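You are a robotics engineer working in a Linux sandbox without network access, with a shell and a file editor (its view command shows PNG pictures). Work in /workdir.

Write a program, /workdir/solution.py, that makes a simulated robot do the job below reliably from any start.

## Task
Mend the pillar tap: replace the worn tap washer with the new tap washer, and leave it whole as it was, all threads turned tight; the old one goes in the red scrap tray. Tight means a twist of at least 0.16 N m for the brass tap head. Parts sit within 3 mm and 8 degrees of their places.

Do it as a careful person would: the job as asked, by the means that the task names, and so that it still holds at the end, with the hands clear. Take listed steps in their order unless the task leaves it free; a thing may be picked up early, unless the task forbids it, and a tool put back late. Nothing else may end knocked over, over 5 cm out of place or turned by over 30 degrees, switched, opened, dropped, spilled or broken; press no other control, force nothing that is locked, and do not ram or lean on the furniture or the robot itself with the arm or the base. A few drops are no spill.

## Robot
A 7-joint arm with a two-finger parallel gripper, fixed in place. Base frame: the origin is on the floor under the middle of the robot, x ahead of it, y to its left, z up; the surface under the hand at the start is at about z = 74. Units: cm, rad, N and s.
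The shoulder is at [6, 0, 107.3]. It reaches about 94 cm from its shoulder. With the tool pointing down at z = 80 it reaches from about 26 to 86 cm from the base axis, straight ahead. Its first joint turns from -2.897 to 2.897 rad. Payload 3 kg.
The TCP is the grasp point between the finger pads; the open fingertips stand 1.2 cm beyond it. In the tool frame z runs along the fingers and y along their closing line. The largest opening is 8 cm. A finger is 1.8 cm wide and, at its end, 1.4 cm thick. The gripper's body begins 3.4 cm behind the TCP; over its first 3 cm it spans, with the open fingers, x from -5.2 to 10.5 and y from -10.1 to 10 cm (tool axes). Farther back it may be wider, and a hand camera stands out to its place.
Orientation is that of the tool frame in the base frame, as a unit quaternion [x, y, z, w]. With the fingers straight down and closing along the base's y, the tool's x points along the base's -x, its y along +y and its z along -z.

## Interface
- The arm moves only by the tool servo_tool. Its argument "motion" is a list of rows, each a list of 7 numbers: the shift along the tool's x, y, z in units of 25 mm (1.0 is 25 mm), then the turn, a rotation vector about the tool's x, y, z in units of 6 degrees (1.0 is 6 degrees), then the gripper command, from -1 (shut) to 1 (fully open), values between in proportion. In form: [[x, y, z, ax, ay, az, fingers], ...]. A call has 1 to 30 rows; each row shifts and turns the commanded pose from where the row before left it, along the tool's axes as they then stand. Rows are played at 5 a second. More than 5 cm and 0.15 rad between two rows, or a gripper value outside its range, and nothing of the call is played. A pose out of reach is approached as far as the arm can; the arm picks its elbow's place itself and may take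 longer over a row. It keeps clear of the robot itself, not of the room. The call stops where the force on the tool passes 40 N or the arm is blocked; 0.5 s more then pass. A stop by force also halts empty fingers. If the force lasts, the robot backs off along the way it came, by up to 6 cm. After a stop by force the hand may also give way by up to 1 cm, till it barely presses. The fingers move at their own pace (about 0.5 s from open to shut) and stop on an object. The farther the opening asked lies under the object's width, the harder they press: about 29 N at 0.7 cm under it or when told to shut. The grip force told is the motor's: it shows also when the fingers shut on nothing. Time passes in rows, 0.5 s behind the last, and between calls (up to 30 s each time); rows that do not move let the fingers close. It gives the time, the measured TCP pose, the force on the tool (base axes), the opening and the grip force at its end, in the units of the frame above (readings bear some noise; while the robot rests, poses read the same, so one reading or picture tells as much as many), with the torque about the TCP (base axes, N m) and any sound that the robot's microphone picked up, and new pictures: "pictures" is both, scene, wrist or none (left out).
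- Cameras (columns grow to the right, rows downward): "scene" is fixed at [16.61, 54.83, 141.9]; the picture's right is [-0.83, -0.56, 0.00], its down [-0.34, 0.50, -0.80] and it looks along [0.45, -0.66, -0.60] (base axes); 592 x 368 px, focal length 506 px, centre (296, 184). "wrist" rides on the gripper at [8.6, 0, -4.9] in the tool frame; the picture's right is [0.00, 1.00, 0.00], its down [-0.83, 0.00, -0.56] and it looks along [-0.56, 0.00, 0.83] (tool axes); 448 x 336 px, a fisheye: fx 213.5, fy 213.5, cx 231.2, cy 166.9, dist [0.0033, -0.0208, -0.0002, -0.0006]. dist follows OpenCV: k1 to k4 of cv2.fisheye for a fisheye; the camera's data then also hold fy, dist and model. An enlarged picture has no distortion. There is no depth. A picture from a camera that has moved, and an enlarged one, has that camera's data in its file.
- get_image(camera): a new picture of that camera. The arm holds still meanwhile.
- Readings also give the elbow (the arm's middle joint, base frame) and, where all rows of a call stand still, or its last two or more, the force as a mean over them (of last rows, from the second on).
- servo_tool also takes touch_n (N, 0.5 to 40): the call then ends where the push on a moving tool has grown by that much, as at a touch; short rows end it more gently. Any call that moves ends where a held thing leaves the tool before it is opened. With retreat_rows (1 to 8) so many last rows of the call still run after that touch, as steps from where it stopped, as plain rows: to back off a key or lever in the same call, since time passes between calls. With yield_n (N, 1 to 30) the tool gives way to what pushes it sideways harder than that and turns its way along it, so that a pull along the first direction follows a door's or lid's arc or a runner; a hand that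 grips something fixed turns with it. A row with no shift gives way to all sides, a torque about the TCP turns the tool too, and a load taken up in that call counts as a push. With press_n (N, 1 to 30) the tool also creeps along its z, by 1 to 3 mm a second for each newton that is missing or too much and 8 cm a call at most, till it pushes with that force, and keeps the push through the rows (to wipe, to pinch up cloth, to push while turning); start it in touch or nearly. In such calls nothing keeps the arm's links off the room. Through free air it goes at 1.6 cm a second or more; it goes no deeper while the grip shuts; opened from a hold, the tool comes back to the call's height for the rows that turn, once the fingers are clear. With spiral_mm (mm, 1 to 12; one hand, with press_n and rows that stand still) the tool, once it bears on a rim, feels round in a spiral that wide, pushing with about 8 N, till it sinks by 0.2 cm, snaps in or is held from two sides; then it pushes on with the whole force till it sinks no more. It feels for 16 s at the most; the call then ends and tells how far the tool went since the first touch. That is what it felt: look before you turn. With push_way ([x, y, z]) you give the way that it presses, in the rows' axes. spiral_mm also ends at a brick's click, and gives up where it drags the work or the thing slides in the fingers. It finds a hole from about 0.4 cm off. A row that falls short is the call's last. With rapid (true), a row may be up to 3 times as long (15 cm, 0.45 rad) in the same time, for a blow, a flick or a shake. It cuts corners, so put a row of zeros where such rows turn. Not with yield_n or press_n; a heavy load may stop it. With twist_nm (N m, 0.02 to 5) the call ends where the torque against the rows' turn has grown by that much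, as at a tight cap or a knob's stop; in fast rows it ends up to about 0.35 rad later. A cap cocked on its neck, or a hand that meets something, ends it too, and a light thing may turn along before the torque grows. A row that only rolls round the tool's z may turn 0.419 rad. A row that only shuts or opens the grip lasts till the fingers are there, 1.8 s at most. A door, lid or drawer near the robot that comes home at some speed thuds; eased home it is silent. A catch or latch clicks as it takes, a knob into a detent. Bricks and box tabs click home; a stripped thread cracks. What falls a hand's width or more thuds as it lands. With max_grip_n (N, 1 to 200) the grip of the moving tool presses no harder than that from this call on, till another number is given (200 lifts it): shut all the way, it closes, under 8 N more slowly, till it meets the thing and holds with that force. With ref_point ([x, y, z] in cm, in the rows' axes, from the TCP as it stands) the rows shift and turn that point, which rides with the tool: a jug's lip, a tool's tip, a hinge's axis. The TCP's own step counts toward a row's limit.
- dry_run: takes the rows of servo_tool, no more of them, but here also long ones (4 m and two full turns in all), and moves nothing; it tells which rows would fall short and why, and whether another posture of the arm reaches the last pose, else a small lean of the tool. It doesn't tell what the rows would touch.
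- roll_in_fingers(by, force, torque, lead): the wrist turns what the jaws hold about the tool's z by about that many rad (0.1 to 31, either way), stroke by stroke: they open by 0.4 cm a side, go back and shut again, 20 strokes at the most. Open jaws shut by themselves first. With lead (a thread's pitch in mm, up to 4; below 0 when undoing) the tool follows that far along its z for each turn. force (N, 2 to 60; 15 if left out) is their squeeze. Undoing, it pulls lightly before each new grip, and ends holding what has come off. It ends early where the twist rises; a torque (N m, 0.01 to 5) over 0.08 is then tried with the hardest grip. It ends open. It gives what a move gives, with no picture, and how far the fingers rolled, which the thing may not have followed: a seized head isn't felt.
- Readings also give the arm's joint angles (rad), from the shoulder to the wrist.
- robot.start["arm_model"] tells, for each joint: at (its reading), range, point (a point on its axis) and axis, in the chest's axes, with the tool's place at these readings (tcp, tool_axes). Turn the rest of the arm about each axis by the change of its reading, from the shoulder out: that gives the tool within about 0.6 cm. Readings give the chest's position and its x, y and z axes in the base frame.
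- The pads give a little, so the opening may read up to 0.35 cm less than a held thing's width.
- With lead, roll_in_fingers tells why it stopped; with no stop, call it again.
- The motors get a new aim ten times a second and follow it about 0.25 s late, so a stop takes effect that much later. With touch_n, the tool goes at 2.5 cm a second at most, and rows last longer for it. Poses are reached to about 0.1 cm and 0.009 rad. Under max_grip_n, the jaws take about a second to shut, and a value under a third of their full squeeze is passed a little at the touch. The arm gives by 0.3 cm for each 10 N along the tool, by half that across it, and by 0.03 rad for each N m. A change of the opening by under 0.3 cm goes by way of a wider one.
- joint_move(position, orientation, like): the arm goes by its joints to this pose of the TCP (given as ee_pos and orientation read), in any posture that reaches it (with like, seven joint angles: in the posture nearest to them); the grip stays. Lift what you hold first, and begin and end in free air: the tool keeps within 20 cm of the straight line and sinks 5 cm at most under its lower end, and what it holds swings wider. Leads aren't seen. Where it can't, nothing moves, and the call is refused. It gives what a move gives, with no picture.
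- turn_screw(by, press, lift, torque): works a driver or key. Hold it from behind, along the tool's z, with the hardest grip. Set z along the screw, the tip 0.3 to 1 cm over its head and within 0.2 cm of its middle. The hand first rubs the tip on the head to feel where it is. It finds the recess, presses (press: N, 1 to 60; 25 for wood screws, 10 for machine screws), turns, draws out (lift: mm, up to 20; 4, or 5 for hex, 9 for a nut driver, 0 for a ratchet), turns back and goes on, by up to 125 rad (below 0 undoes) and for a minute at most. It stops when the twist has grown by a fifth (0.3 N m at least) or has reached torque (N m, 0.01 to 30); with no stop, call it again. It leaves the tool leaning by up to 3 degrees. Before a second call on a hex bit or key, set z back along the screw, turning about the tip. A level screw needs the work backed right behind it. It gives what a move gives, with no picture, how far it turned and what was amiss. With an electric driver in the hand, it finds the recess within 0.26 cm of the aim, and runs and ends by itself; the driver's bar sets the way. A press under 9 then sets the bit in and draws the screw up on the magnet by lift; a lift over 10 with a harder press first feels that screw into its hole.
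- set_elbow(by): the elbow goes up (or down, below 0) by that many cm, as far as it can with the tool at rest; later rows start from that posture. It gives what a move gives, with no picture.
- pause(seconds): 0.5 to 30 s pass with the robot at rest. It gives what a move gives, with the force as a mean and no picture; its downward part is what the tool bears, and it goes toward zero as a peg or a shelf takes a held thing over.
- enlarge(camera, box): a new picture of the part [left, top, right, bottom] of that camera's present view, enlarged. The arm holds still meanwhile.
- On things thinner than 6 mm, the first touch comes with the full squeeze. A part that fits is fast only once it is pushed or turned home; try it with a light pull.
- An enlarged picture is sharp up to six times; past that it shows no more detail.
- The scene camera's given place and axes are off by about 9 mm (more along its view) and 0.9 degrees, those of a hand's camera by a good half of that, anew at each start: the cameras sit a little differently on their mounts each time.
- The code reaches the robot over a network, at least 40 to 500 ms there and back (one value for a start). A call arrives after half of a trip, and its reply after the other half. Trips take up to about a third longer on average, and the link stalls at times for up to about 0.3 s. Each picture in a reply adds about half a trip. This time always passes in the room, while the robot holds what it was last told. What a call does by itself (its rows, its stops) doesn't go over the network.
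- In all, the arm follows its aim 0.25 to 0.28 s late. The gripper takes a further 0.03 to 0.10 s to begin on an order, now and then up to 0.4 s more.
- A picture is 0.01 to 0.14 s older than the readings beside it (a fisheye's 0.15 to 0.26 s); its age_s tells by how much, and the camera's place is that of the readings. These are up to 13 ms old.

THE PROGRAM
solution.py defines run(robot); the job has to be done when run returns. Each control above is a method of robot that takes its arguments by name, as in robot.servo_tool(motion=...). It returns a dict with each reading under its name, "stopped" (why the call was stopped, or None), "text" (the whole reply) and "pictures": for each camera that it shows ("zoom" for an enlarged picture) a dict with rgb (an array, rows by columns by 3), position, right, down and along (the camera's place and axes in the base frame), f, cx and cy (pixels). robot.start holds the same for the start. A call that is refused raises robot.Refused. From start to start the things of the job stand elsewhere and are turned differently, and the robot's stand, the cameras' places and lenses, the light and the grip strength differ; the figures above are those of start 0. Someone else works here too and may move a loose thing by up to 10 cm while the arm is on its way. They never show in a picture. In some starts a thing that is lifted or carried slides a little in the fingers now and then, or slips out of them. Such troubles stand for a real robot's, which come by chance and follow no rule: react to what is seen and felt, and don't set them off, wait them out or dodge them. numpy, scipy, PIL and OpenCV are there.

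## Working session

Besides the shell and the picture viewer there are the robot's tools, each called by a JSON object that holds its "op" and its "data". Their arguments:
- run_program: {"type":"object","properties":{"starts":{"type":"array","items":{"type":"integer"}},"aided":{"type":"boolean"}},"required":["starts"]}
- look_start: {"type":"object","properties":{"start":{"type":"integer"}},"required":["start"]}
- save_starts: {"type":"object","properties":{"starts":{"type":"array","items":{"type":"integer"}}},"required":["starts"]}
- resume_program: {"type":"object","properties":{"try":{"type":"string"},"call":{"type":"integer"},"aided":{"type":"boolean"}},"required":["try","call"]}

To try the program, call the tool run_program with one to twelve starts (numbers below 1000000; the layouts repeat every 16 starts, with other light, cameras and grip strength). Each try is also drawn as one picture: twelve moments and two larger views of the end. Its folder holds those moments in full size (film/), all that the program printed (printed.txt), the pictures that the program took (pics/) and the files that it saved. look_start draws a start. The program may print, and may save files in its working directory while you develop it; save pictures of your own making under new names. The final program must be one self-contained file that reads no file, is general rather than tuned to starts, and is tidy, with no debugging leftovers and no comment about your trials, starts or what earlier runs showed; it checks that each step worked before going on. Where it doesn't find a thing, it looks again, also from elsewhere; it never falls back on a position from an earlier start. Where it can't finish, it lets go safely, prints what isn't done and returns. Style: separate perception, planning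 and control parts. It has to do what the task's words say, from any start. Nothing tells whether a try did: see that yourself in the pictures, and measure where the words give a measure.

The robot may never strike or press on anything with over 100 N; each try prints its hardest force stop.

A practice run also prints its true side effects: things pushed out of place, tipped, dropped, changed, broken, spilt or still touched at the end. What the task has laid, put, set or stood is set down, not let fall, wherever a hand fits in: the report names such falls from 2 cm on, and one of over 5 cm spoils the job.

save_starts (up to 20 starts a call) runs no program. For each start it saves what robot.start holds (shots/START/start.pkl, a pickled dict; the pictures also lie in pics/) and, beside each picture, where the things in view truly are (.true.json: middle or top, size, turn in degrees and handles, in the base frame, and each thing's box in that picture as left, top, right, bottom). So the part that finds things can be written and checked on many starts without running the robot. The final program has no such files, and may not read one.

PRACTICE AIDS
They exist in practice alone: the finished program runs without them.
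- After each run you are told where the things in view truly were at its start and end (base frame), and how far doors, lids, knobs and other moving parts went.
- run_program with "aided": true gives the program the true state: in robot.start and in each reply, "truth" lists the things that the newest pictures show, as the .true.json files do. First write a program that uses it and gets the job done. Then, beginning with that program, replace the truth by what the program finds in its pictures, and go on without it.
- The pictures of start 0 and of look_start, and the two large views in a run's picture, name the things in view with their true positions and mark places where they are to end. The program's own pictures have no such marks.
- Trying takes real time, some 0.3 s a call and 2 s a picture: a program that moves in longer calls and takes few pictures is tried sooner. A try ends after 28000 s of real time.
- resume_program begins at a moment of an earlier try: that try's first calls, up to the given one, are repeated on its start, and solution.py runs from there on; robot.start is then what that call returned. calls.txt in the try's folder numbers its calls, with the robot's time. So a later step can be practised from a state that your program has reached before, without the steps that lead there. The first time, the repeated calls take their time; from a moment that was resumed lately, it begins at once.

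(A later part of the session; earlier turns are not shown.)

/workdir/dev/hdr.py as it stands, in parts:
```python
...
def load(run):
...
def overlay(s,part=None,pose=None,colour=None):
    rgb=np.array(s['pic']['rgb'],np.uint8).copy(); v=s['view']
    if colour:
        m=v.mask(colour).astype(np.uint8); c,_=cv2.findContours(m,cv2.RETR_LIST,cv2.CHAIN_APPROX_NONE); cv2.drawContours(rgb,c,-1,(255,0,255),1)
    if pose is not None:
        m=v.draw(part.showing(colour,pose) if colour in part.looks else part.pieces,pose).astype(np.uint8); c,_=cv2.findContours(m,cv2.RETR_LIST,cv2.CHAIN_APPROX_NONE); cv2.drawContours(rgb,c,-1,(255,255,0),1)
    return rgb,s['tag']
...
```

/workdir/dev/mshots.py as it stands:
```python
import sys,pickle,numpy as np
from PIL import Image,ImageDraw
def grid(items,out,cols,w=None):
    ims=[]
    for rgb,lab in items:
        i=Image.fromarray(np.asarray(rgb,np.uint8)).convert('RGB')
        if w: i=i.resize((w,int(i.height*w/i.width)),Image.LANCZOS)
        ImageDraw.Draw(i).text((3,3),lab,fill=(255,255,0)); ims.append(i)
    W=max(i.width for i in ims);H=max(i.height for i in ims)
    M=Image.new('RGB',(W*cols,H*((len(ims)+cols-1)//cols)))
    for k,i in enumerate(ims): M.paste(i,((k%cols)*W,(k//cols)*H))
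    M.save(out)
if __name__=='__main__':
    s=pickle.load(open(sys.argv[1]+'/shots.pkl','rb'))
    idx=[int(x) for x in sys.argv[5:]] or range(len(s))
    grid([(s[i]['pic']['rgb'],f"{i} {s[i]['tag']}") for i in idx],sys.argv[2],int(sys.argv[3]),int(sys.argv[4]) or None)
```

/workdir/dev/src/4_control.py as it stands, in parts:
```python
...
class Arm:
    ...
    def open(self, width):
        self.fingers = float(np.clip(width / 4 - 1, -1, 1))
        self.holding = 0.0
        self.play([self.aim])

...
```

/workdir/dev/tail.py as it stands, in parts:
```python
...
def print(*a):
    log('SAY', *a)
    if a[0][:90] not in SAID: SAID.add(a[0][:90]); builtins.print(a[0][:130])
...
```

```bash
cd /workdir && cat dev/src/5_job.py
```

```text
# ============================================================================= job

TRIES = 8
TIGHT = 0.36             # N m; well over the least that counts as tight


class Job:
    def __init__(self, robot):
        self.robot = robot
        self.arm = Arm(robot)
        self.eyes = Eyes(robot, self.arm)
        self.bench = None
        self.homes = {}      # part: its pose in the whole tap
        self.lost = {}       # part: where it was last known to be
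        self.held = None     # the part in the hand,
        self.grip = None     # and its pose in the tool's frame
        self.foiled = []     # tool poses at which a grip has failed

    def run(self):
        steps = [("find the tap", self.find_tap),
                 ("take the handle off", self.take_handle_off),
                 ("take the head out", self.take_head_out),
                 ("put the worn washer in the scrap tray", self.scrap_worn_washer),
                 ("put the new washer in", self.fit_new_washer),
                 ("screw the head in tight", self.fit_head),
                 ("push the handle on", self.fit_handle),
                 ("see that the worn washer is still in the tray", self.scrap_worn_washer)]
        while steps and self.persist(*steps[0]):
            steps.pop(0)
        self.withdraw()
        print("Not done: " + "; ".join(name for name, _ in steps) if steps else "The tap is mended.")

    def persist(self, name, step):
        """Tries a step, with the hand emptied before each new try."""
        for _ in range(TRIES):
            try:
                self.empty_hand()
                step()
                return True
            except (Mishap, self.robot.Refused) as trouble:
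                print(f"While trying to {name}: {trouble}")
        return False

    def empty_hand(self):
        """Notes a part that has slipped out as lost, and puts down one that is still held."""
        if self.held is None:
            return
        if not self.arm.holding:
            self.lost[self.held] = self.arm.pose.position
            self.held = None
        elif not self.bench.on_tap(self.held, self.arm.pose @ self.grip) or self.lifts_freely():
            self.lift()
            self.park()
        else:
            self.release()

    def withdraw(self):
        try:
            self.empty_hand()
            table = self.bench.table if self.bench else TABLE_GUESS
            self.arm.move(self.arm.aim.lifted_to(max(self.arm.aim.z, table + HIGH)), pace=2.0)
        except (Mishap, self.robot.Refused) as trouble:
            print(f"While letting go: {trouble}")

    # ---- the steps

    def find_tap(self):
        """Finds the tap, and measures it and the hand camera's mount on the handle's blue cap."""
        views, cap = self.search_tap()
        self.bench = self.map_bench(views, cap)
        sightings = []
        boxes = np.vstack([HAND, finger_boxes(8.0)])
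        for tool in calibration_poses(cap):
            if len(sightings) < 3:
                tool = tool.shifted(1.5 * UP)
            if self.bench.room(tool, boxes, self.bench.obstacles()) < 0.7 or not self.arm.reaches([tool]):
                continue
            self.travel(tool)
            view = self.eyes.close_up(cap - 0.5 * UP, 4.0)
            pixel = cap_pixel(view, cap)
            if pixel is not None:
                sightings.append((view, pixel))
        if len(sightings) < 6:
            raise Mishap("the blue cap doesn't show from close by")
        mount, cap, misfit = calibrate(sightings, cap)
        if misfit > 0.1:
            raise Mishap("the views of the blue cap don't agree")
        self.eyes.mounts["wrist"] = mount
        close_ups = [view for view, _ in sightings]
        for view in views + close_ups:
            view.remount(mount)
        self.bench = self.map_bench(views, cap)
        self.homes[HANDLE] = self.bench.parts[HANDLE] = handle_on_tap(close_ups, cap)

    def take_handle_off(self):
        pose = self.locate(HANDLE)
        if self.bench.on_tap(HANDLE, pose):
            self.pick_up(HANDLE, pose)
            self.park()
            self.confirm(HANDLE, lambda pose: not self.bench.on_tap(HANDLE, pose), "is still on the tap")

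    def take_head_out(self):
        pose = self.locate(HEAD)
        self.homes.setdefault(HEAD, standing(self.bench.tap.position + HEAD.seat * UP, pose.yaw))
        if self.bench.on_tap(HEAD, pose):
            if self.in_thread(pose):
                self.unscrew(pose)
                self.lift()
            else:
                self.pick_up(HEAD, pose)
            self.park()
            self.confirm(HEAD, lambda pose: not self.bench.on_tap(HEAD, pose), "is still on the tap")

    def scrap_worn_washer(self):
        pose = self.locate(WORN)
        if not self.bench.on_tap(WORN, pose):
            self.find_tray()
            if self.in_tray(pose):
                return
        self.pick_up(WORN, pose)
        for _ in range(TRIES):
            tray = self.find_tray()
            if self.set_down(tray.position + TRAY_FLOOR * UP, lambda: gap(self.find_tray(False).position, tray.position) < 1):
                break
        self.confirm(WORN, self.in_tray, "isn't in the tray")

    def fit_new_washer(self):
        home = standing(self.bench.tap.position + NEW.seat * UP)

        def seated(pose):
            top = pose.place(NEW.height * UP) - home.place(NEW.height * UP)
            return abs(top[2]) < 0.25 and gap(top, 0) < 0.35

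        pose = self.locate(NEW)
        if seated(pose):
            return
        self.fetch(NEW, pose)
        home = standing(home.position, (tool_pose(home.position, bearing(home.position)) @ self.grip).yaw)
        self.offer(home, RIM_TOP - NEW.seat)
        self.push_home(home, 0.15)
        self.release()
        self.confirm(NEW, seated, "isn't seated")

    def fit_head(self):
        home = self.homes[HEAD]
        pose = self.locate(HEAD)
        if not self.in_thread(pose):
            self.confirm(NEW, lambda pose: gap(pose.position, home.position) < 0.5, "has left its seat")
            self.fetch(HEAD, pose, home)
            self.offer(home, NEW.seat + NEW.height - HEAD.seat)
            self.push_home(home, 0.7)
            pose = self.arm.pose @ self.grip
        self.screw_in(standing(at_height(home.position, pose.z), pose.yaw))
        self.release()
        self.confirm(HEAD, lambda pose: abs(pose.z - home.z) < 0.2, "isn't down on its seat")

    def fit_handle(self):
        home = self.homes[HANDLE]

        def in_place(pose):
            return (np.linalg.norm(pose.position - home.position) < 0.15 and pose.tilt < 5 * DEG
                    and abs(wrapped(pose.yaw - home.yaw, HANDLE.symmetry)) < 5 * DEG)

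        self.fetch(HANDLE, self.locate(HANDLE), home)
        self.offer(home, HEAD.seat + HEAD.height - HANDLE.seat)
        self.push_home(home, 0.6)
        self.arm.move(self.arm.aim.shifted(-1.0 * UP), pace=0.1, touch_n=10)
        self.release()
        self.confirm(HANDLE, in_place, "isn't in its place")

    # ---- looking

    def search_tap(self):
        """Views from round the tap and the rough place of its cap; sweeps the table if no picture shows it."""
        arm, eyes = self.arm, self.eyes
        first = [eyes.overview("wrist"), eyes.overview("scene")]
        arm.move(arm.aim.lifted_to(max(arm.aim.z, TABLE_GUESS + HIGH)))
        tried = []
        for way in [None] + [angle * DEG for angle in (0, 45, 90, -45, -90)]:
            if way is not None:
                arm.move(tool_pose(at_height(45 * heading(way), TABLE_GUESS + HIGH + 5), way))
                first = [eyes.overview("wrist"), eyes.overview("scene")]
            for guess in guess_tap(first)[:3]:
                if any(gap(guess, other) < 6 for other in tried):
                    continue
                tried.append(guess)
                views = []
                for tool in survey_poses(guess, TABLE_GUESS):
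                    arm.move(tool)
                    views.append(eyes.overview())
                cap = find_cap(views)
                if cap is not None and gap(cap, guess) < 12:
                    return first[:1] + views, cap
        raise Mishap("no tap is in sight")

    @staticmethod
    def map_bench(views, cap):
        foot = cap - CAP_TOP * UP
        return Bench(standing(foot, find_spout(views, foot)), views)

    def look_round(self):
        """Overviews from here, then from higher up and from other places."""
        yield self.eyes.overview()
        tap = self.bench.tap.position
        side = 22 * heading(bearing(tap) + np.pi / 2)
        for point in (self.arm.aim.position, tap, 0.75 * tap + side, 0.75 * tap - side):
            for tool in survey_poses(point, self.bench.table):
                self.travel(tool)
                yield self.eyes.overview()
        yield self.eyes.overview("scene")

    def find_tray(self, go=True):
        bench = self.bench
        if go and bench.tray is not None:
            self.travel(bench.viewpoints(bench.tray.position)[0])
        for view in self.look_round():
            tray = find_tray(view, bench.table)
            if tray is not None:
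                bench.tray = tray
                return tray
        raise Mishap("the scrap tray isn't in sight")

    def locate(self, part):
        """The part's pose, looked for where it should be, and then wherever its colour shows."""
        bench = self.bench
        if part in bench.parts and part not in self.lost:
            near = bench.parts[part].place(part.middle)
            if self.inspect(part, near, bench.parts[part]):
                return bench.parts[part]
            self.lost[part] = near
        near = self.lost.setdefault(part, bench.tap.position)
        bench.parts[part] = standing(bench.tap.position + (part.seat + 1) * UP)    # where it would be most in the way
        tap_top = bench.tap.position + (part.seat + part.middle[2]) * UP
        self.view_from(bench.viewpoints(at_height(near, bench.table))[0])
        tried = []
        for view in self.look_round():
            places = likely_places(part, view, bench.table + 1.2, bench.is_open, bench.screens(part))
            for place in sorted(places, key=lambda place: gap(place, near))[:3] + [tap_top]:
                if all(np.linalg.norm(place - other) > 2 for other in tried):
                    tried.append(place)
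                    if self.inspect(part, place):
                        del self.lost[part]
                        return bench.parts[part]
        raise Mishap(f"the {part.name} isn't in sight")

    def view_from(self, tool):
        self.travel(tool)
        if self.held is None and self.arm.fingers < 1:
            self.arm.open(8.0)

    def inspect(self, part, near, expected=None):
        """Measures the part's pose near a place, from two sides. Returns whether it is there."""
        bench = self.bench
        yaw = tool_angles(self.arm.aim)[0]
        views = []
        for tool in sorted(bench.viewpoints(near), key=lambda tool: abs(tool_angles(tool)[0] - yaw)):
            self.view_from(tool)
            views.append(self.eyes.close_up(near, part.size + (1.5 if expected else 3.5)))
        blind = bench.screens(part, near)
        pose = expected and track_pose(part, views, expected, blind) or search_pose(part, views, bench.grounds(part, near), blind)
        if pose is None:
            return False
        if pose.tilt < (15 if part.sole and bench.on_tap(part, pose) else 6) * DEG:
            pose = standing(pose.place(part.grip_height * UP) - part.grip_height * UP, pose.yaw)
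            pose = nearest_turn(part, pose, (expected or self.homes.get(part, pose)).yaw)
        bench.parts[part] = pose
        return True

    def confirm(self, part, test, fault):
        if not test(self.locate(part)):
            raise Mishap(f"the {part.name} {fault}")

    def in_tray(self, pose):
        return self.bench.over_tray(pose.place(WORN.middle), -0.8) and pose.z < self.bench.table + 2

    def in_thread(self, pose):
        seat = self.bench.tap.position + HEAD.seat * UP
        return gap(pose.position, seat) < 0.4 and pose.z - seat[2] < 0.75

    def check_still(self, part, pose):
        """Makes sure that a part is still at the pose that was measured."""
        if self.bench.on_tap(part, pose):
            return
        middle = pose.place(part.middle)
        view = self.eyes.close_up(middle, part.size + 1)
        outlines = Outlines(part, [view], middle, part.size + 0.5, blind=self.bench.screens(part))
        now = outlines.fit(pose, np.array([0.1, 0.1, 0.01, 0.01, 0.01, 0.02]), softness=FINE)
        if outlines.match(now) < 0.5 or gap(now.position, pose.position) > 0.3:
            raise Mishap(f"the {part.name} has moved")

    def check_grip(self):
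        """Looks how the held part sits in the fingers now."""
        part = self.held
        view = self.eyes.close_up((self.arm.pose @ self.grip).place(part.middle), part.size + 1.5)
        seen = estimate_grip(part, view, self.arm.pose, self.grip)
        if np.linalg.norm(seen.place(part.points) - self.grip.place(part.points), axis=1).max() > 0.25:
            self.grip = seen

    # ---- handling

    def travel(self, goal):
        arm = self.arm
        load = self.grip.place(self.held.points) if self.held else None
        for pose in self.bench.route(arm.aim, goal, arm.width if self.held else 4 * arm.fingers + 4, load):
            if np.abs(pose.position - arm.aim.position).max() > 0.01 or not np.allclose(pose.axes, arm.aim.axes, atol=1e-3):
                arm.move(pose, pace=2.5 if self.held else 4.0)

    def pick_up(self, part, pose):
        """Lifts a part by whatever grip will do."""
        if not (self.take(part, pose, self.bench.grasps(part, pose)) or self.take(part, pose, self.bench.pinches(part, pose))):
            self.foiled = []
            raise Mishap(f"the hand doesn't fit round the {part.name}")

    def fetch(self, part, pose, goal=None):
        """Lifts a part by its proper grip; one that lies or is hemmed in is first stood in the open."""
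        for _ in range(TRIES):
            if self.take(part, pose, self.bench.grasps(part, pose, goal)):
                return
            self.pick_up(part, pose)
            self.park()
            pose = self.locate(part)
        raise Mishap(f"the {part.name} can't be stood up")

    def take(self, part, pose, grasps):
        """Lifts a part by the first of these grips that the arm reaches, if there is one."""
        fresh = [grasp for grasp in grasps if not any(
            np.abs(tool.local(grasp.tool.place(3 * np.eye(3))) - 3 * np.eye(3)).max() < 0.25 for tool in self.foiled)]
        for grasp in fresh[:15]:
            if self.arm.reaches([grasp.tool.shifted(8 * UP), grasp.tool]):
                self.grasp(part, pose, grasp)
                self.lift()
                return True
        return False

    def grasp(self, part, pose, grasp):
        arm, tool = self.arm, grasp.tool
        clear = part.heights(pose).max() + 0.8 - lowest_corner(finger_boxes(grasp.width), tool)
        self.travel(tool.shifted((clear + 1.5) * UP))
        arm.open(open_width(grasp.width))
        self.check_still(part, pose)
        arm.settle(tool.shifted(clear * UP))
        if arm.move(tool, pace=0.4, touch_n=5):
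            arm.settle(tool)
        elif arm.pose.z > tool.z + 0.3:
            self.foiled.append(tool)
            arm.move(arm.aim.shifted(clear * UP), pace=1.0)
            raise Mishap(f"the fingers met something on their way to the {part.name}")
        self.check_still(part, pose)
        self.shut_on(part, pose, grasp)

    def shut_on(self, part, pose, grasp):
        arm = self.arm
        miss = grasp.tool.local(arm.pose.position) * [part is not HANDLE, 0, 1]    # the pads centre the part
        arm.close(grasp.squeeze)
        if abs(arm.width - grasp.width) > 0.3:
            self.foiled.append(grasp.tool)
            arm.open(open_width(max(arm.width, grasp.width)))
            raise Mishap(f"the fingers didn't shut on the {part.name}")
        self.held, self.grip = part, (grasp.tool.inverse() @ pose).shifted(-miss)
        self.bench.parts.pop(part, None)

    def lift(self):
        """Draws the held part straight up, slowly while it may still be in the tap."""
        arm = self.arm
        pose = arm.aim @ self.grip
        if self.bench.on_tap(self.held, pose):
            top = {HANDLE: HEAD.seat + HEAD.height, HEAD: WORN.seat + WORN.height}.get(self.held, RIM_TOP)
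            arm.move(arm.aim.shifted(max(0.5, self.bench.table + top + 0.5 - pose.z) * UP), pace=0.3)
        arm.move(arm.aim.shifted(1.5 * UP), pace=1.0)

    def lifts_freely(self):
        """A light pull; the tool stays where it was if the held part is fast."""
        arm = self.arm
        start = arm.aim
        if arm.move(start.shifted(0.5 * UP), pace=0.1, touch_n=4.5):
            return True
        arm.move(start)
        return False

    def release(self):
        arm, part = self.arm, self.held
        pose = self.bench.parts[part] = arm.pose @ self.grip
        self.held = None
        arm.open(open_width(arm.width))
        arm.move(arm.aim.lifted_to(max(arm.aim.z + 1, part.heights(pose).max() + 2.5)), pace=1.5)
        if pose.tilt > 6 * DEG:
            self.lost[part] = pose.place(part.middle)

    def park(self):
        """Puts the held part on a free spot of the table."""
        spots = self.bench.free_spots(self.arm.aim.position)
        while len(spots):
            spot = spots[0]
            if self.set_down(spot, lambda: self.is_bare(spot)):
                return
            spots = spots[gap(spots, spot) > 5]
        raise Mishap("the table has no free spot")

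    def is_bare(self, spot):
        """Whether the hand's camera shows bare table round a spot, as far as it sees."""
        view = self.eyes.overview()
        points = spot + np.vstack([ring(2.0), ring(4.0)])
        hidden = ~view.heeded([(self.arm.pose @ self.grip).place(self.held.points)])
        return view.marked(view.mask("table") | hidden | ~view.lit, points, outside=True).mean() > 0.9

    def set_down(self, spot, still_free):
        """Lowers the held part till it touches, and lets go. Returns False where the spot won't do."""
        arm, part = self.arm, self.held
        for looked in (False, True):
            tools = self.bench.set_downs(part, self.grip, arm.width, spot)[:4]
            tool = next((tool for tool in tools if arm.reaches([tool.shifted(8 * UP), tool])), None)
            if tool is None:
                return False
            self.travel(tool.shifted(7 * UP))
            if not looked:
                self.check_grip()
        if not still_free():
            return False
        arm.move(tool.shifted(2.5 * UP), pace=1.5)
        for _ in range(3):       # a touch that comes early must come again before it is believed
            if arm.move(tool.shifted(-1.0 * UP), pace=0.2, touch_n=2.5):
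                raise Mishap(f"the {part.name} didn't come down on anything")
            if arm.pose.z < tool.z + 0.4:
                break
        self.release()
        return True

    def offer(self, home, depth):
        """Brings the held part just over its place in the tap, into which it goes by depth."""
        part = self.held
        self.travel((home @ self.grip.inverse()).shifted((depth + 2.5) * UP))
        self.check_grip()
        tool = home @ self.grip.inverse()
        if tool_pose(tool.position, 0).axes[:, 2] @ tool.axes[:, 2] < np.cos(8 * DEG) or \
                np.linalg.norm(home.local(tool.position) - part.grip_height * UP) > 0.7:
            raise Mishap(f"the {part.name} has shifted in the fingers")
        self.arm.settle(tool.shifted((depth + 0.4) * UP))

    def push_home(self, home, within):
        """Presses the held part gently into the tap, till its foot is within so much of its home."""
        for options in ({}, {}, {"spiral_mm": 4}):
            self.arm.press(4, **options)
            if (self.arm.pose @ self.grip).z - home.z < within:
                return
        raise Mishap(f"the {self.held.name} doesn't go into its place")

    def grip_hexagon(self, pose, turn):
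        """Grips the head where it sits in the tap, with the wrist near a turn from the line of the arm."""
        arm = self.arm
        grasp = Grasp(tool_at(HEAD, nearest_turn(HEAD, pose, bearing(pose.position) + turn)), HEAD.grip_width, HEAD.squeeze)
        if self.held is None:
            self.grasp(HEAD, pose, grasp)
        else:
            self.held = None
            self.bench.parts[HEAD] = pose
            arm.open(open_width(HEAD.grip_width))
            arm.move(grasp.tool, turn=0.4)
            arm.settle(grasp.tool)
            self.shut_on(HEAD, pose, grasp)
        return grasp.tool

    def unscrew(self, pose):
        """Undoes the head by half turns, till a light pull lifts it."""
        for _ in range(12):
            tool = self.grip_hexagon(pose, -40 * DEG)
            self.arm.move(screwed(tool, 179.9 * DEG), turn=0.2)
            pose = screwed(pose, np.pi)
            if self.lifts_freely():
                return
        raise Mishap("the head doesn't come out")

    def screw_in(self, pose):
        """Runs the head in by half turns till it bites, then tightens it degree by degree."""
        arm = self.arm
        for _ in range(12):
            tool = self.grip_hexagon(pose, 140 * DEG)
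            if not arm.move(screwed(tool, -179.9 * DEG), turn=0.15, twist_nm=0.1):
                break
            pose = screwed(pose, -np.pi)
        for _ in range(35):
            arm.move(arm.aim.turned(-1.5 * DEG * UP))
            if arm.reading["wrist_torque"][2] > TIGHT:
                return
        raise Mishap("the head doesn't come tight")


def run(robot):
    Job(robot).run()
```

```bash
cd /workdir && grep -v '^  ' runs/023_start4/log.txt | cut -c1-220; cat c.sh l.sh; cat dev/hdr.py
```

```text
STEP fetch POINT call=78 t=86.5
ESTs handle at call 88 [32.43 69.54 75.78] err=[ 0.02  0.03 -0.07] tilt=179.1/180 dyaw=-0.5 match=0.83 1.7s
PINCH handle at [-1.48  1.48  0.53] angles [61.53  0.    0.  ] then [2.01 0.  ]
GRIP handle at call 110 shift=[-0. -0.  0.] swing=[-0. -0. -0.] new err=[-0.11  0.04 -0.12] tilt=179.5/180 dyaw=0.5 old err=[-0.11  0.04 -0.12] tilt=179.5/180 dyaw=0.5 match=1.00 0.0s
ESTs handle at call 126 [30.05 69.69 75.82] err=[ 0.04  0.09 -0.03] tilt=179.3/180 dyaw=0.5 match=0.81 1.5s
PINCH handle at [-1.48 -1.49  0.25] angles [156.45 -34.     0.  ] then [ 0.95 75.  ]
SAY While trying to fetch: the handle has moved
STEP fetch POINT call=141 t=169.9
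ESTt handle at call 149 [30.06 69.7  75.79] err=[ 0.05  0.09 -0.06] tilt=179.6/180 dyaw=0.4 match=0.82 0.4s
PINCH handle at [-1.48  1.48  0.55] angles [66.44  0.    0.  ] then [2.01 0.  ]
GRIP handle at call 172 shift=[ 0.  0. -0.] swing=[0. 0. 0.] new err=[-0.11 -0.01 -0.15] tilt=179.8/179 dyaw=-0.4 old err=[-0.11 -0.01 -0.15] tilt=179.8/179 dyaw=-0.4 match=1.00 0.0s
ESTs handle at call 188 [30.03 69.86 75.75] err=[ 0.02  0.06 -0.1 ] tilt=179.4/180 dyaw=-0.4 match=0.82 1.5s
PINCH handle at [-1.48  1.48  0.54] angles [66.65  0.    0.  ] then [2.01 0.  ]
SAY While trying to fetch: the part slipped out of the fingers
STEP fetch POINT call=204 t=253.2
ESTs handle at call 215 [33.37 75.15 75.78] err=[ 0.07  0.03 -0.07] tilt=178.9/180 dyaw=-0.2 match=0.82 1.8s
PINCH handle at [ 1.98 -1.99  0.62] angles [71.8  0.   0. ] then [2.02 0.  ]
SAY While trying to fetch: the handle has moved
STEP fetch POINT call=229 t=283.4
ESTt handle at call 237 [33.34 75.14 75.81] err=[ 0.05  0.02 -0.04] tilt=179.2/180 dyaw=-0.1 match=0.83 0.3s
PINCH handle at [ 1.98 -1.99  0.59] angles [71.89  0.    0.  ] then [2.01 0.  ]
SAY While trying to fetch: the handle has moved
STEP fetch POINT call=251 t=310.5
ESTt handle at call 259 [33.35 75.14 75.79] err=[ 0.05  0.03 -0.06] tilt=179.2/180 dyaw=-0.1 match=0.82 0.2s
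PINCH handle at [ 1.98 -1.99  0.59] angles [71.87  0.    0.  ] then [2.01 0.  ]
SAY While trying to fetch: the part slipped out of the fingers
STEP fetch POINT call=278 t=344.7
ESTs handle at call 289 [25.6  75.54 74.06] err=[0.02 0.05 0.  ] tilt=1.3/0 dyaw=0.0 match=0.92 2.2s
Traceback (most recent call last):
RuntimeError: too many calls

SAY LLS[0] > MAXCALLS: raise RuntimeError('too many calls')
RuntimeError: too many calls

#!/bin/bash
# c.sh RUN PATTERN BEFORE AFTER : compact context of the first match
grep -m${5:-1} -B$3 -A$4 "$2" runs/$1/log.txt | sed "s/stopped in row/row/; s/the force on the tool changed by as much as was.*/touch/; s/ Tz=[-0-9.]*//; s/ g=[-0-9.]*//; s/  */ /g" | cut -c1-${6:-170}
#!/bin/bash
# l.sh RUNGLOB : summary lines of the logs
for d in runs/$1; do echo "== $d"; grep -v '^  ' $d/log.txt | cut -c1-${2:-200}; done
import sys,pickle,glob,numpy as np
sys.path.insert(0,'/workdir/dev')
exec(''.join(open(f).read() for f in sorted(glob.glob('/workdir/dev/src/[1-3]_*.py'))))
from mshots import grid
np.set_printoptions(precision=2, suppress=True, linewidth=220)
NAMES = {HANDLE: ('cross handle', 45), HEAD: ('brass tap head', 90), WORN: ('worn tap washer', 0), NEW: ('new tap washer', 0)}
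def load(run):
    d=glob.glob(f'/workdir/runs/{run}*')[0]
    S=pickle.load(open(d+'/shots.pkl','rb')); P=pickle.load(open(d+'/points.pkl','rb'))[-1]
    for s in S:
        cam='scene' if 'scene' in s['tag'] else 'wrist'
        s['view']=View(s['pic'],P['hues'][cam],Pose(*P['mount']) if cam=='wrist' else Pose([0,0,0]))
        s['call']=int(s['tag'].split()[0])
        if s.get('p') is not None: s['tool']=Pose(s['p'],Rotation.from_quat(s['q']).as_matrix())
    for s in S:
        if 'tool' in s and 'scene' not in s['tag']: s['view'].mark_hand(s['tool'],s.get('w',0.0))
    return S,P
def overlay(s,part=None,pose=None,colour=None):
    rgb=np.array(s['pic']['rgb'],np.uint8).copy(); v=s['view']
    if colour:
        m=v.mask(colour).astype(np.uint8); c,_=cv2.findContours(m,cv2.RETR_LIST,cv2.CHAIN_APPROX_NONE); cv2.drawContours(rgb,c,-1,(255,0,255),1)
    if pose is not None:
        m=v.draw(part.showing(colour,pose) if colour in part.looks else part.pieces,pose).astype(np.uint8); c,_=cv2.findContours(m,cv2.RETR_LIST,cv2.CHAIN_APPROX_NONE); cv2.drawContours(rgb,c,-1,(255,255,0),1)
    return rgb,s['tag']
def bench_of(P):
    b=Bench.__new__(Bench); N={p.name:p for p in NAMES}; Q=lambda p: None if p is None else Pose(*p)
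    b.tap=Q(P['tap']); b.table=b.tap.z; b.tray=Q(P['tray']); b.parts={N[k]:Q(v) for k,v in P['parts'].items()}; b.clutter=P['clutter'].astype(float); b.spares=P.get('spares',[])
    if 'covered' in P: b.covered=P['covered']
    else:
        c=np.zeros((54,240),bool); o=b.clutter-b.tap.position
        c[np.hypot(o[:,0],o[:,1]).round().astype(int)-1,np.round(np.arctan2(o[:,1],o[:,0])*240/2/np.pi).astype(int)%240]=True; b.covered=c
    return b
def outline(rgb,mask,col):
    c,_=cv2.findContours(mask.astype(np.uint8),cv2.RETR_LIST,cv2.CHAIN_APPROX_NONE); cv2.drawContours(rgb,c,-1,col,1); return rgb
```

```bash
cd /workdir && cat runs/023_start4/log.txt | sed "s/stopped in row/row/; s/the force on the tool changed by as much as was.*/touch/; s/ Tz=[-0-9.]*//; s/  */ /g" | cut -c1-170 | sed -n 14,125p; ls runs/023_start4; cat dev/ed.py dev/mshots.py
```

```text
 95 n=3 p=[33.32 71.6 77.87] a=[61.5 -0. 0.5] F=[-0.1, -0.4, -0.1] w=2.31 g=0.0 
 96 n=1 p=[33.42 71.51 77.88] a=[61.5 -0.3 -0. ] F=[0.2, 0.8, -0.3] w=2.31 g=0.1 
 97 n=1 p=[33.38 71.34 77.81] a=[61.5 -0.3 -0. ] F=[-0.1, 0.3, -1.0] w=2.31 g=0.0 
 98 n=7 {'touch_n': 5} p=[33.46 71.29 75.27] a=[61.5 -0.3 -0. ] F=[-0.5, -0.6, 1.2] w=2.31 g=0.1 
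 99 n=1 p=[33.46 71.28 75.26] a=[61.5 -0.3 -0. ] F=[0.0, -0.3, -1.2] w=2.31 g=0.2 
 100 n=1 p=[33.38 71.42 75.25] a=[61.6 0.2 -0.1] F=[-0.5, -1.0, 1.6] w=2.31 g=0.0 
 101 n=1 p=[33.38 71.42 75.24] a=[61.6 0.2 -0.1] F=[0.1, -1.1, 2.4] w=2.31 g=0.0 
 still 0.69
 104 n=3 {'max_grip_n': 60} p=[33.36 71.44 75.24] a=[61.5 0.3 0. ] F=[-0.2, -0.1, 2.8] w=0.84 g=41.9 
 105 n=2 p=[33.37 71.28 76.66] a=[61.5 0.3 -0.1] F=[0.9, 0.0, -1.2] w=0.84 g=42.3 
 106 dry every row is in reach
 107 n=3 p=[33.4 71.48 82.43] a=[61.6 0.3 -0.1] F=[-0.2, -0.2, -1.2] w=0.84 g=41.5 
 108 n=13 p=[27.97 70.48 82.4 ] a=[156.5 -0.3 0.2] F=[-0.1, -0.9, -0.7] w=0.84 g=42.0 
GRIP handle at call 110 shift=[-0. -0. 0.] swing=[-0. -0. -0.] new err=[-0.11 0.04 -0.12] tilt=179.5/180 dyaw=0.5 old err=[-0.11 0.04 -0.12] tilt=179.5/180 dyaw=0.5 match
 111 dry every row is in reach
 113 n=3 p=[27.97 70.53 77.94] a=[156.5 -0.3 0.1] F=[0.3, -0.1, 0.1] w=0.84 g=42.3 
 114 n=18 {'touch_n': 2.5} p=[28.02 70.52 75.26] a=[156.5 -0.3 0.2] F=[0.3, 1.1, -0.9] w=0.84 g=42.2 row 16: touch
 115 n=1 p=[28.02 70.52 75.26] a=[156.5 -0.3 0.2] F=[1.1, 0.6, -0.1] w=2.26 g=0.2 
 116 n=3 p=[27.91 70.42 78.28] a=[156.5 -0.3 0.1] F=[0.0, 0.1, 0.9] w=2.26 g=0.1 
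 117 n=3 p=[27.86 70.56 86.77] a=[156.5 -0.3 0.2] F=[0.3, -1.0, -0.3] w=2.26 g=0.1 
 118 n=21 p=[27.87 69.36 86.95] a=[ 6.7 -0.3 0.1] F=[0.3, 0.9, -0.7] w=2.26 g=0.1 
 119 n=1 p=[27.9 69.36 86.97] a=[ 6.7 -0.3 0.1] F=[-0.5, 0.2, -0.1] w=7.99 g=0.0 
 121 n=1 p=[27.82 69.49 87. ] a=[ 6.7 -0.3 0.1] F=[0.1, 0.6, 0.0] w=7.99 g=0.1 
 124 n=13 p=[30.03 67.74 87. ] a=[97.1 0.2 -0.3] F=[-1.1, 0.0, -0.4] w=7.99 g=0.1 
ESTs handle at call 126 [30.05 69.69 75.82] err=[ 0.04 0.09 -0.03] tilt=179.3/180 dyaw=0.5 match=0.81 1.5s
 127 dry every row is in reach
PINCH handle at [-1.48 -1.49 0.25] angles [156.45 -34. 0. ] then [ 0.95 75. ]
 128 n=10 p=[31.94 68.81 87.06] a=[156.7 -33.9 -0.3] F=[-0.5, 0.5, -0.2] w=7.99 g=0.0 
 129 n=2 p=[31.96 68.8 79.67] a=[156.8 -33.9 -0.3] F=[-0.4, -0.2, 0.7] w=7.99 g=0.1 
 130 n=1 p=[31.93 68.8 79.72] a=[156.9 -33.9 -0.4] F=[-0.3, 0.3, 0.4] w=2.32 g=0.0 
 still 0.59
 133 n=3 p=[31.98 68.92 78.19] a=[156.8 -33.9 -0.3] F=[-0.1, 0.1, 0.5] w=2.32 g=0.1 
 134 n=1 p=[31.98 68.78 78.09] a=[156.7 -33.9 -0.4] F=[0.2, 0.4, -0.5] w=2.32 g=0.1 
 135 n=1 p=[31.89 68.79 78.09] a=[156.4 -33.8 0.3] F=[0.7, 0.0, 0.1] w=2.32 g=0.0 
 136 n=1 p=[31.98 68.83 78.14] a=[156.3 -34.2 0.3] F=[-0.3, 0.0, -0.7] w=2.32 g=0.1 
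 137 n=7 {'touch_n': 5} p=[31.96 68.86 75.61] a=[156.3 -34.3 0.3] F=[-0.3, -0.3, 0.3] w=2.32 g=0.1 
 138 n=1 p=[31.95 68.85 75.64] a=[156.3 -34.3 0.3] F=[-1.5, 0.3, -1.1] w=2.32 g=0.0 
 139 n=1 p=[31.97 68.83 75.53] a=[156.9 -33.8 -0.5] F=[-0.7, 0.2, -0.1] w=2.32 g=0.0 
 still 0.44
SAY While trying to fetch: the handle has moved
STEP fetch POINT call=141 t=169.9
 142 n=3 p=[32.07 68.83 87.22] a=[156.4 -34. -0. ] F=[0.0, -0.8, 0.7] w=2.32 g=0.1 
 143 n=10 p=[30.32 67.7 87.09] a=[96.5 -0.1 0.1] F=[-0.1, 0.2, 0.2] w=2.32 g=0.0 
 144 n=1 p=[30.3 67.71 87.09] a=[96.6 -0.1 0.1] F=[0.8, -0.4, -0.5] w=7.96 g=0.0 
 147 n=13 p=[28.08 69.53 87.1 ] a=[ 6.7 -0. 0.2] F=[-1.5, -0.1, 0.3] w=7.96 g=0.1 
ESTt handle at call 149 [30.06 69.7 75.79] err=[ 0.05 0.09 -0.06] tilt=179.6/180 dyaw=0.4 match=0.82 0.4s
 150 dry every row is in reach
PINCH handle at [-1.48 1.48 0.55] angles [66.44 0. 0. ] then [2.01 0. ]
 151 n=9 p=[30.82 71.7 87. ] a=[66.6 -0.2 0. ] F=[-0.1, -0.2, 0.5] w=7.96 g=0.1 
 152 n=2 p=[30.91 71.84 79.29] a=[66.3 -0.2 0. ] F=[-0.8, -0.5, -0.6] w=7.96 g=0.1 
 153 n=1 p=[30.93 71.88 79.32] a=[66.3 -0.3 0.1] F=[0.2, -1.4, 0.2] w=2.32 g=0.0 
 still 0.81
 156 n=3 p=[30.97 71.68 77.87] a=[66.3 -0.3 0.1] F=[-1.0, 0.3, -0.4] w=2.32 g=0.0 
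 157 n=1 p=[30.85 71.73 77.78] a=[66.3 0.2 -0.1] F=[-0.9, 0.1, -0.6] w=2.32 g=0.2 
 158 n=1 p=[30.94 71.59 77.8 ] a=[66.3 0.2 -0.1] F=[-0.3, -0.1, -0.5] w=2.32 g=0.1 
 159 n=7 {'touch_n': 5} p=[30.94 71.51 75.22] a=[66.3 0.3 0. ] F=[-0.3, -0.1, 1.7] w=2.31 g=0.1 
 160 n=1 p=[30.94 71.51 75.22] a=[66.3 0.3 0. ] F=[-0.9, 0.0, 3.5] w=2.32 g=0.4 
 161 n=1 p=[30.94 71.49 75.22] a=[66.3 -0.3 -0. ] F=[0.8, 0.0, 3.4] w=2.31 g=0.2 
 162 n=1 p=[30.91 71.53 75.22] a=[66.8 0. 0. ] F=[-0.1, -2.7, 4.2] w=2.3 g=0.0 
 163 n=1 p=[30.83 71.68 75.22] a=[66.2 0. 0. ] F=[0.1, -1.9, 3.5] w=2.3 g=0.1 
 still 0.68
 166 n=3 {'max_grip_n': 60} p=[30.82 71.7 75.22] a=[66.2 0. 0. ] F=[0.8, -0.4, 2.8] w=0.87 g=42.6 
 167 n=2 p=[30.8 71.71 76.66] a=[66.2 0. 0. ] F=[0.1, -0.1, -0.2] w=0.87 g=41.6 
 168 dry every row is in reach
 169 n=3 p=[30.74 71.74 82.25] a=[66.2 0. 0. ] F=[-0.1, -0.1, -1.9] w=0.85 g=42.1 
 170 n=13 p=[27.87 70.56 82.31] a=[156.6 -0.1 0. ] F=[0.2, -0.6, -1.0] w=0.85 g=42.2 
GRIP handle at call 172 shift=[ 0. 0. -0.] swing=[0. 0. 0.] new err=[-0.11 -0.01 -0.15] tilt=179.8/179 dyaw=-0.4 old err=[-0.11 -0.01 -0.15] tilt=179.8/179 dyaw=-0.4 matc
 173 dry every row is in reach
 175 n=3 p=[27.89 70.67 77.95] a=[156.6 -0.1 -0.1] F=[-0.2, 0.6, -0.3] w=0.85 g=42.2 
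 176 n=18 {'touch_n': 2.5} p=[27.99 70.67 75.22] a=[156.6 -0.1 -0.1] F=[-0.4, -0.2, 0.6] w=0.85 g=41.9 row 16: touch
 177 n=1 p=[27.99 70.67 75.22] a=[156.6 -0.1 -0.1] F=[0.0, 0.1, -0.8] w=2.24 g=0.1 
 178 n=3 p=[27.92 70.59 78.2 ] a=[156.6 -0.1 -0.1] F=[0.8, -0.5, -0.4] w=2.24 g=0.0 
 179 n=3 p=[27.76 70.6 87.06] a=[156.6 -0.1 -0.1] F=[0.6, 0.3, -0.6] w=2.24 g=0.1 
 180 n=21 p=[27.9 69.44 87.09] a=[ 6.8 -0.1 -0.2] F=[0.2, 1.1, -1.0] w=2.24 g=0.0 
 181 n=1 p=[27.88 69.44 87.07] a=[ 6.9 -0.1 -0.2] F=[-0.7, -0.2, 0.7] w=8.0 g=0.2 
 183 n=1 p=[27.8 69.48 87.08] a=[ 6.9 -0.1 -0.2] F=[-0.6, 0.8, -0.5] w=8.0 g=0.0 
 186 n=13 p=[30.07 67.78 87.09] a=[97.1 -0.2 -0. ] F=[-0.4, 0.1, 0.4] w=8.0 g=0.0 
ESTs handle at call 188 [30.03 69.86 75.75] err=[ 0.02 0.06 -0.1 ] tilt=179.4/180 dyaw=-0.4 match=0.82 1.5s
 189 dry every row is in reach
PINCH handle at [-1.48 1.48 0.54] angles [66.65 0. 0. ] then [2.01 0. ]
 190 n=5 p=[30.76 71.73 87.06] a=[66.7 0.2 -0.1] F=[-0.3, 0.3, 0.7] w=8.0 g=0.1 
 191 n=2 p=[30.89 71.65 79.49] a=[66.9 0.1 -0.1] F=[0.4, 0.6, 0.6] w=8.0 g=0.0 
 192 n=1 p=[30.87 71.58 79.42] a=[66.9 0.2 -0.1] F=[-0.1, -0.6, -0.5] w=2.26 g=0.1 
 still 0.81
 195 n=3 p=[30.87 71.69 77.88] a=[66.9 0.2 -0.1] F=[-0.2, -1.2, 0.9] w=2.26 g=0.0 
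 196 n=1 p=[30.87 71.77 77.77] a=[66.9 0.2 -0.1] F=[0.6, 1.3, 0.2] w=2.26 g=0.0 
 197 n=7 {'touch_n': 5} p=[30.84 71.78 75.23] a=[66.9 0.1 0.1] F=[-0.2, 0.9, 1.4] w=2.26 g=0.1 
 198 n=1 p=[30.84 71.78 75.23] a=[66.9 0.1 0.1] F=[0.4, 0.7, 2.2] w=2.26 g=0.0 
 still 0.68
 201 n=3 {'max_grip_n': 60} p=[30.84 71.79 75.23] a=[66.9 0.1 0.1] F=[0.1, 0.5, 2.5] w=0.88 g=41.7 
 202 n=2 p=[30.82 71.78 76.57] a=[66.9 0.1 0.1] F=[0.7, -0.4, -0.9] w=0.88 g=41.9 
 203 dry every row is in reach
 204 n=3 p=[30.68 71.77 82.3 ] a=[66.9 0.1 0.1] F=[0.4, 0.3, 0.1] w=0.0 g=32.0 
SAY While trying to fetch: the part slipped out of the fingers
STEP fetch POINT call=204 t=253.2
 205 n=2 p=[30.73 71.79 82.35] a=[66.9 0. 0. ] F=[0.3, -0.2, 0.5] w=0.0 g=32.8 row 1: the held thing left the tool; the commanded pose is 
 206 n=2 p=[30.73 71.8 87.01] a=[66.9 0.3 0. ] F=[-0.2, -0.1, -1.2] w=0.0 g=32.7 
 207 n=9 p=[28.67 71.57 87.17] a=[ 6.7 0.2 -0.2] F=[0.9, 0.0, -0.2] w=0.0 g=32.3 
 208 n=1 p=[28.64 71.58 87.13] a=[ 6.8 0.4 -0.3] F=[-0.2, -0.2, 0.5] w=7.98 g=0.1 
 210 n=2 p=[30.98 74.84 87.03] a=[ 6.3 0.4 -0.3] F=[-0.4, 0.1, -0.5] w=7.98 g=0.2 
 213 n=13 p=[33.21 73.09 87.12] a=[96.3 0.1 0.3] F=[-0.4, 0.1, 0.4] w=7.98 g=0.1 
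ESTs handle at call 215 [33.37 75.15 75.78] err=[ 0.07 0.03 -0.07] tilt=178.9/180 dyaw=-0.2 match=0.82 1.8s
 216 dry every row is in reach
PINCH handle at [ 1.98 -1.99 0.62] angles [71.8 0. 0. ] then [2.02 0. ]
 217 n=4 p=[32.44 72.55 86.99] a=[71.8 0.1 -0.1] F=[0.8, -0.4, -0.1] w=7.98 g=0.0 
 218 n=2 p=[32.33 72.6 79.28] a=[71.9 0.1 -0.1] F=[-0.3, 0.1, 0.0] w=7.98 g=0.1 
 219 n=1 p=[32.34 72.59 79.27] a=[71.9 0.1 -0.1] F=[0.2, -0.2, -0.3] w=2.33 g=0.1 
 still 0.73
 222 n=3 p=[32.42 72.52 77.83] a=[71.9 0.1 -0.1] F=[0.8, 0.0, 0.1] w=2.33 g=0.1 
 223 n=1 p=[32.5 72.49 77.83] a=[71.9 0.1 -0.1] F=[0.1, 0.7, 0.1] w=2.33 g=0.2 
 224 n=7 {'touch_n': 5} p=[32.44 72.41 75.24] a=[71.9 0.1 -0.1] F=[0.1, 0.3, 0.6] w=2.33 g=0.0 
 225 n=1 p=[32.42 72.42 75.25] a=[71.9 0.1 -0.1] F=[-0.3, -0.5, 0.5] w=2.33 g=0.0 
calls.txt
film
film.png
log.txt
pics
points.pkl
printed.txt
shots.pkl
solution.py
import glob
def rep(old,new,count=1):
    hits=[p for p in sorted(glob.glob('/workdir/dev/src/*.py')) if old in open(p).read()]
    assert len(hits)==1,(hits,old)
    s=open(hits[0]).read(); assert count==0 or s.count(old)==count,(s.count(old),old)
    open(hits[0],'w').write(s.replace(old,new))
def cut(start,end,new):
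    """replace from `start` up to (not including) `end`"""
    hits=[p for p in sorted(glob.glob('/workdir/dev/src/*.py')) if start in open(p).read()]
    assert len(hits)==1,(hits,start)
    s=open(hits[0]).read(); i=s.index(start); j=s.index(end,i+len(start)) if end else len(s)
    open(hits[0],'w').write(s[:i]+new+s[j:])
import sys,pickle,numpy as np
from PIL import Image,ImageDraw
def grid(items,out,cols,w=None):
    ims=[]
    for rgb,lab in items:
        i=Image.fromarray(np.asarray(rgb,np.uint8)).convert('RGB')
        if w: i=i.resize((w,int(i.height*w/i.width)),Image.LANCZOS)
        ImageDraw.Draw(i).text((3,3),lab,fill=(255,255,0)); ims.append(i)
    W=max(i.width for i in ims);H=max(i.height for i in ims)
    M=Image.new('RGB',(W*cols,H*((len(ims)+cols-1)//cols)))
    for k,i in enumerate(ims): M.paste(i,((k%cols)*W,(k//cols)*H))
    M.save(out)
if __name__=='__main__':
    s=pickle.load(open(sys.argv[1]+'/shots.pkl','rb'))
    idx=[int(x) for x in sys.argv[5:]] or range(len(s))
    grid([(s[i]['pic']['rgb'],f"{i} {s[i]['tag']}") for i in idx],sys.argv[2],int(sys.argv[3]),int(sys.argv[4]) or None)
```

```bash
cd /workdir && cat > tmp/a.py <<'E'
exec(open('/workdir/dev/hdr.py').read())
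S,P=load('023_start4')
items=[]
for s in S:
    if s['call'] in (94,103,132,141,155,165,221,229,251): 
        t=s['K'].get('cross handle')
        items.append(overlay(s,None,None,'chrome'))
print([s['call'] for s in S])
grid(items,'tmp/o.png',3,420)
E
python tmp/a.py; grep -n 'still' runs/023_start4/log.txt | tr '\n' ' '; sed -n '/^  2[56][0-9] /,/^  28[0-9]/p' runs/023_start4/log.txt | tail -32 | cut -c1-170
```

```text
[82, 85, 88, 94, 103, 110, 112, 120, 123, 126, 132, 141, 146, 149, 155, 165, 172, 174, 182, 185, 188, 194, 200, 209, 212, 215, 221, 229, 234, 237, 243, 251, 256, 259, 265, 273, 283, 286, 289, 295]
13:  still 0.81 21:  still 0.69 44:  still 0.59 52:  still 0.44 65:  still 0.81 74:  still 0.68 97:  still 0.81 102:  still 0.68 121:  still 0.73 128:  still 0.36 141:  still 0.73 148:  still 0.47 161:  still 0.72 168:  still 0.50 187:  still 0.92 219:    self.check_still(part, pose) 221:  File "solution.py", line 1585, in still 222:    try: _still(job, *a) 224:  File "solution.py", line 1333, in check_still   252 n=3  p=[32.4  72.28 86.94] a=[71.8 -0.1  0.1] F=[0.4, -0.4, 0.3] Tz=-0.04 w=2.27 g=0.2 
  253 n=4  p=[33.55 73.04 87.06] a=[96.5 -0.2 -0. ] F=[0.2, 0.1, 0.1] Tz=-0.01 w=2.27 g=0.0 
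  254 n=1  p=[33.53 73.04 87.04] a=[96.3 -0.2  0.2] F=[-1.2, -0.3, 0.6] Tz=0.01 w=7.99 g=0.0 
  257 n=13  p=[31.29 74.76 87.08] a=[ 6.1 -0.1  0.2] F=[-1.3, 0.1, -0.2] Tz=-0.01 w=7.99 g=0.1 
ESTt handle at call 259 [33.35 75.14 75.79] err=[ 0.05  0.03 -0.06] tilt=179.2/180 dyaw=-0.1 match=0.82 0.2s
  260 dry every row is in reach
PINCH handle at [ 1.98 -1.99  0.59] angles [71.87  0.    0.  ] then [2.01 0.  ]
  261 n=9  p=[32.48 72.35 87.09] a=[72.2 -0.2  0. ] F=[-0.4, -0.9, -0.1] Tz=-0.03 w=7.99 g=0.0 
  262 n=2  p=[32.49 72.31 79.25] a=[72.  -0.3 -0. ] F=[0.9, -0.3, -1.1] Tz=-0.01 w=7.99 g=0.1 
  263 n=1  p=[32.49 72.31 79.25] a=[72.  -0.3 -0. ] F=[0.3, 0.1, -0.1] Tz=-0.02 w=2.29 g=0.0 
  still 0.72
  266 n=3  p=[32.52 72.4  77.79] a=[72.  -0.3 -0. ] F=[-1.2, -0.1, -0.8] Tz=0.01 w=2.29 g=0.2 
  267 n=1  p=[32.52 72.39 77.8 ] a=[72.  -0.3 -0. ] F=[0.7, -0.1, 0.3] Tz=0.02 w=2.29 g=0.3 
  268 n=1  p=[32.41 72.5  77.74] a=[72.   0.3  0. ] F=[-0.5, 0.4, -0.5] Tz=0.01 w=2.29 g=0.1 
  269 n=1  p=[32.4  72.52 77.85] a=[72.   0.3  0. ] F=[-0.5, 0.2, 0.0] Tz=0.01 w=2.29 g=0.1 
  270 n=7 {'touch_n': 5} p=[32.48 72.46 75.25] a=[72.   0.3  0. ] F=[0.1, 0.1, 1.2] Tz=-0.04 w=2.29 g=0.2 
  271 n=1  p=[32.48 72.46 75.25] a=[72.   0.2 -0. ] F=[0.2, -0.8, 0.6] Tz=0.03 w=2.29 g=0.1 
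  still 0.50
  274 n=3 {'max_grip_n': 60} p=[32.5  72.45 75.25] a=[71.7 -0.1 -0.1] F=[-0.1, -0.8, 0.8] Tz=0.02 w=0.9 g=41.7 
  275 n=2  p=[32.48 72.46 76.66] a=[71.7  0.   0. ] F=[-0.3, 0.4, -0.8] Tz=0.0 w=0.9 g=41.7 
  276 dry every row is in reach
  277 n=3  p=[32.42 72.46 82.35] a=[71.7  0.   0. ] F=[1.0, 0.1, -0.5] Tz=-0.01 w=0.9 g=42.2 
  278 n=10  p=[32.05 67.92 82.49] a=[141.9  -0.   -0.1] F=[0.1, 0.1, -0.4] Tz=0.01 w=0.01 g=31.7 
SAY While trying to fetch: the part slipped out of the fingers
STEP fetch POINT call=278 t=344.7
  279 n=2  p=[32.1  67.89 82.54] a=[141.7  -0.1  -0.1] F=[1.2, 0.2, 0.9] Tz=-0.05 w=0.01 g=31.9 stopped in row 1: the held thing left the tool; the commanded pose is 
  280 n=2  p=[31.95 67.99 86.89] a=[141.7   0.    0. ] F=[-0.5, 0.4, -0.3] Tz=-0.01 w=0.01 g=31.6 
```

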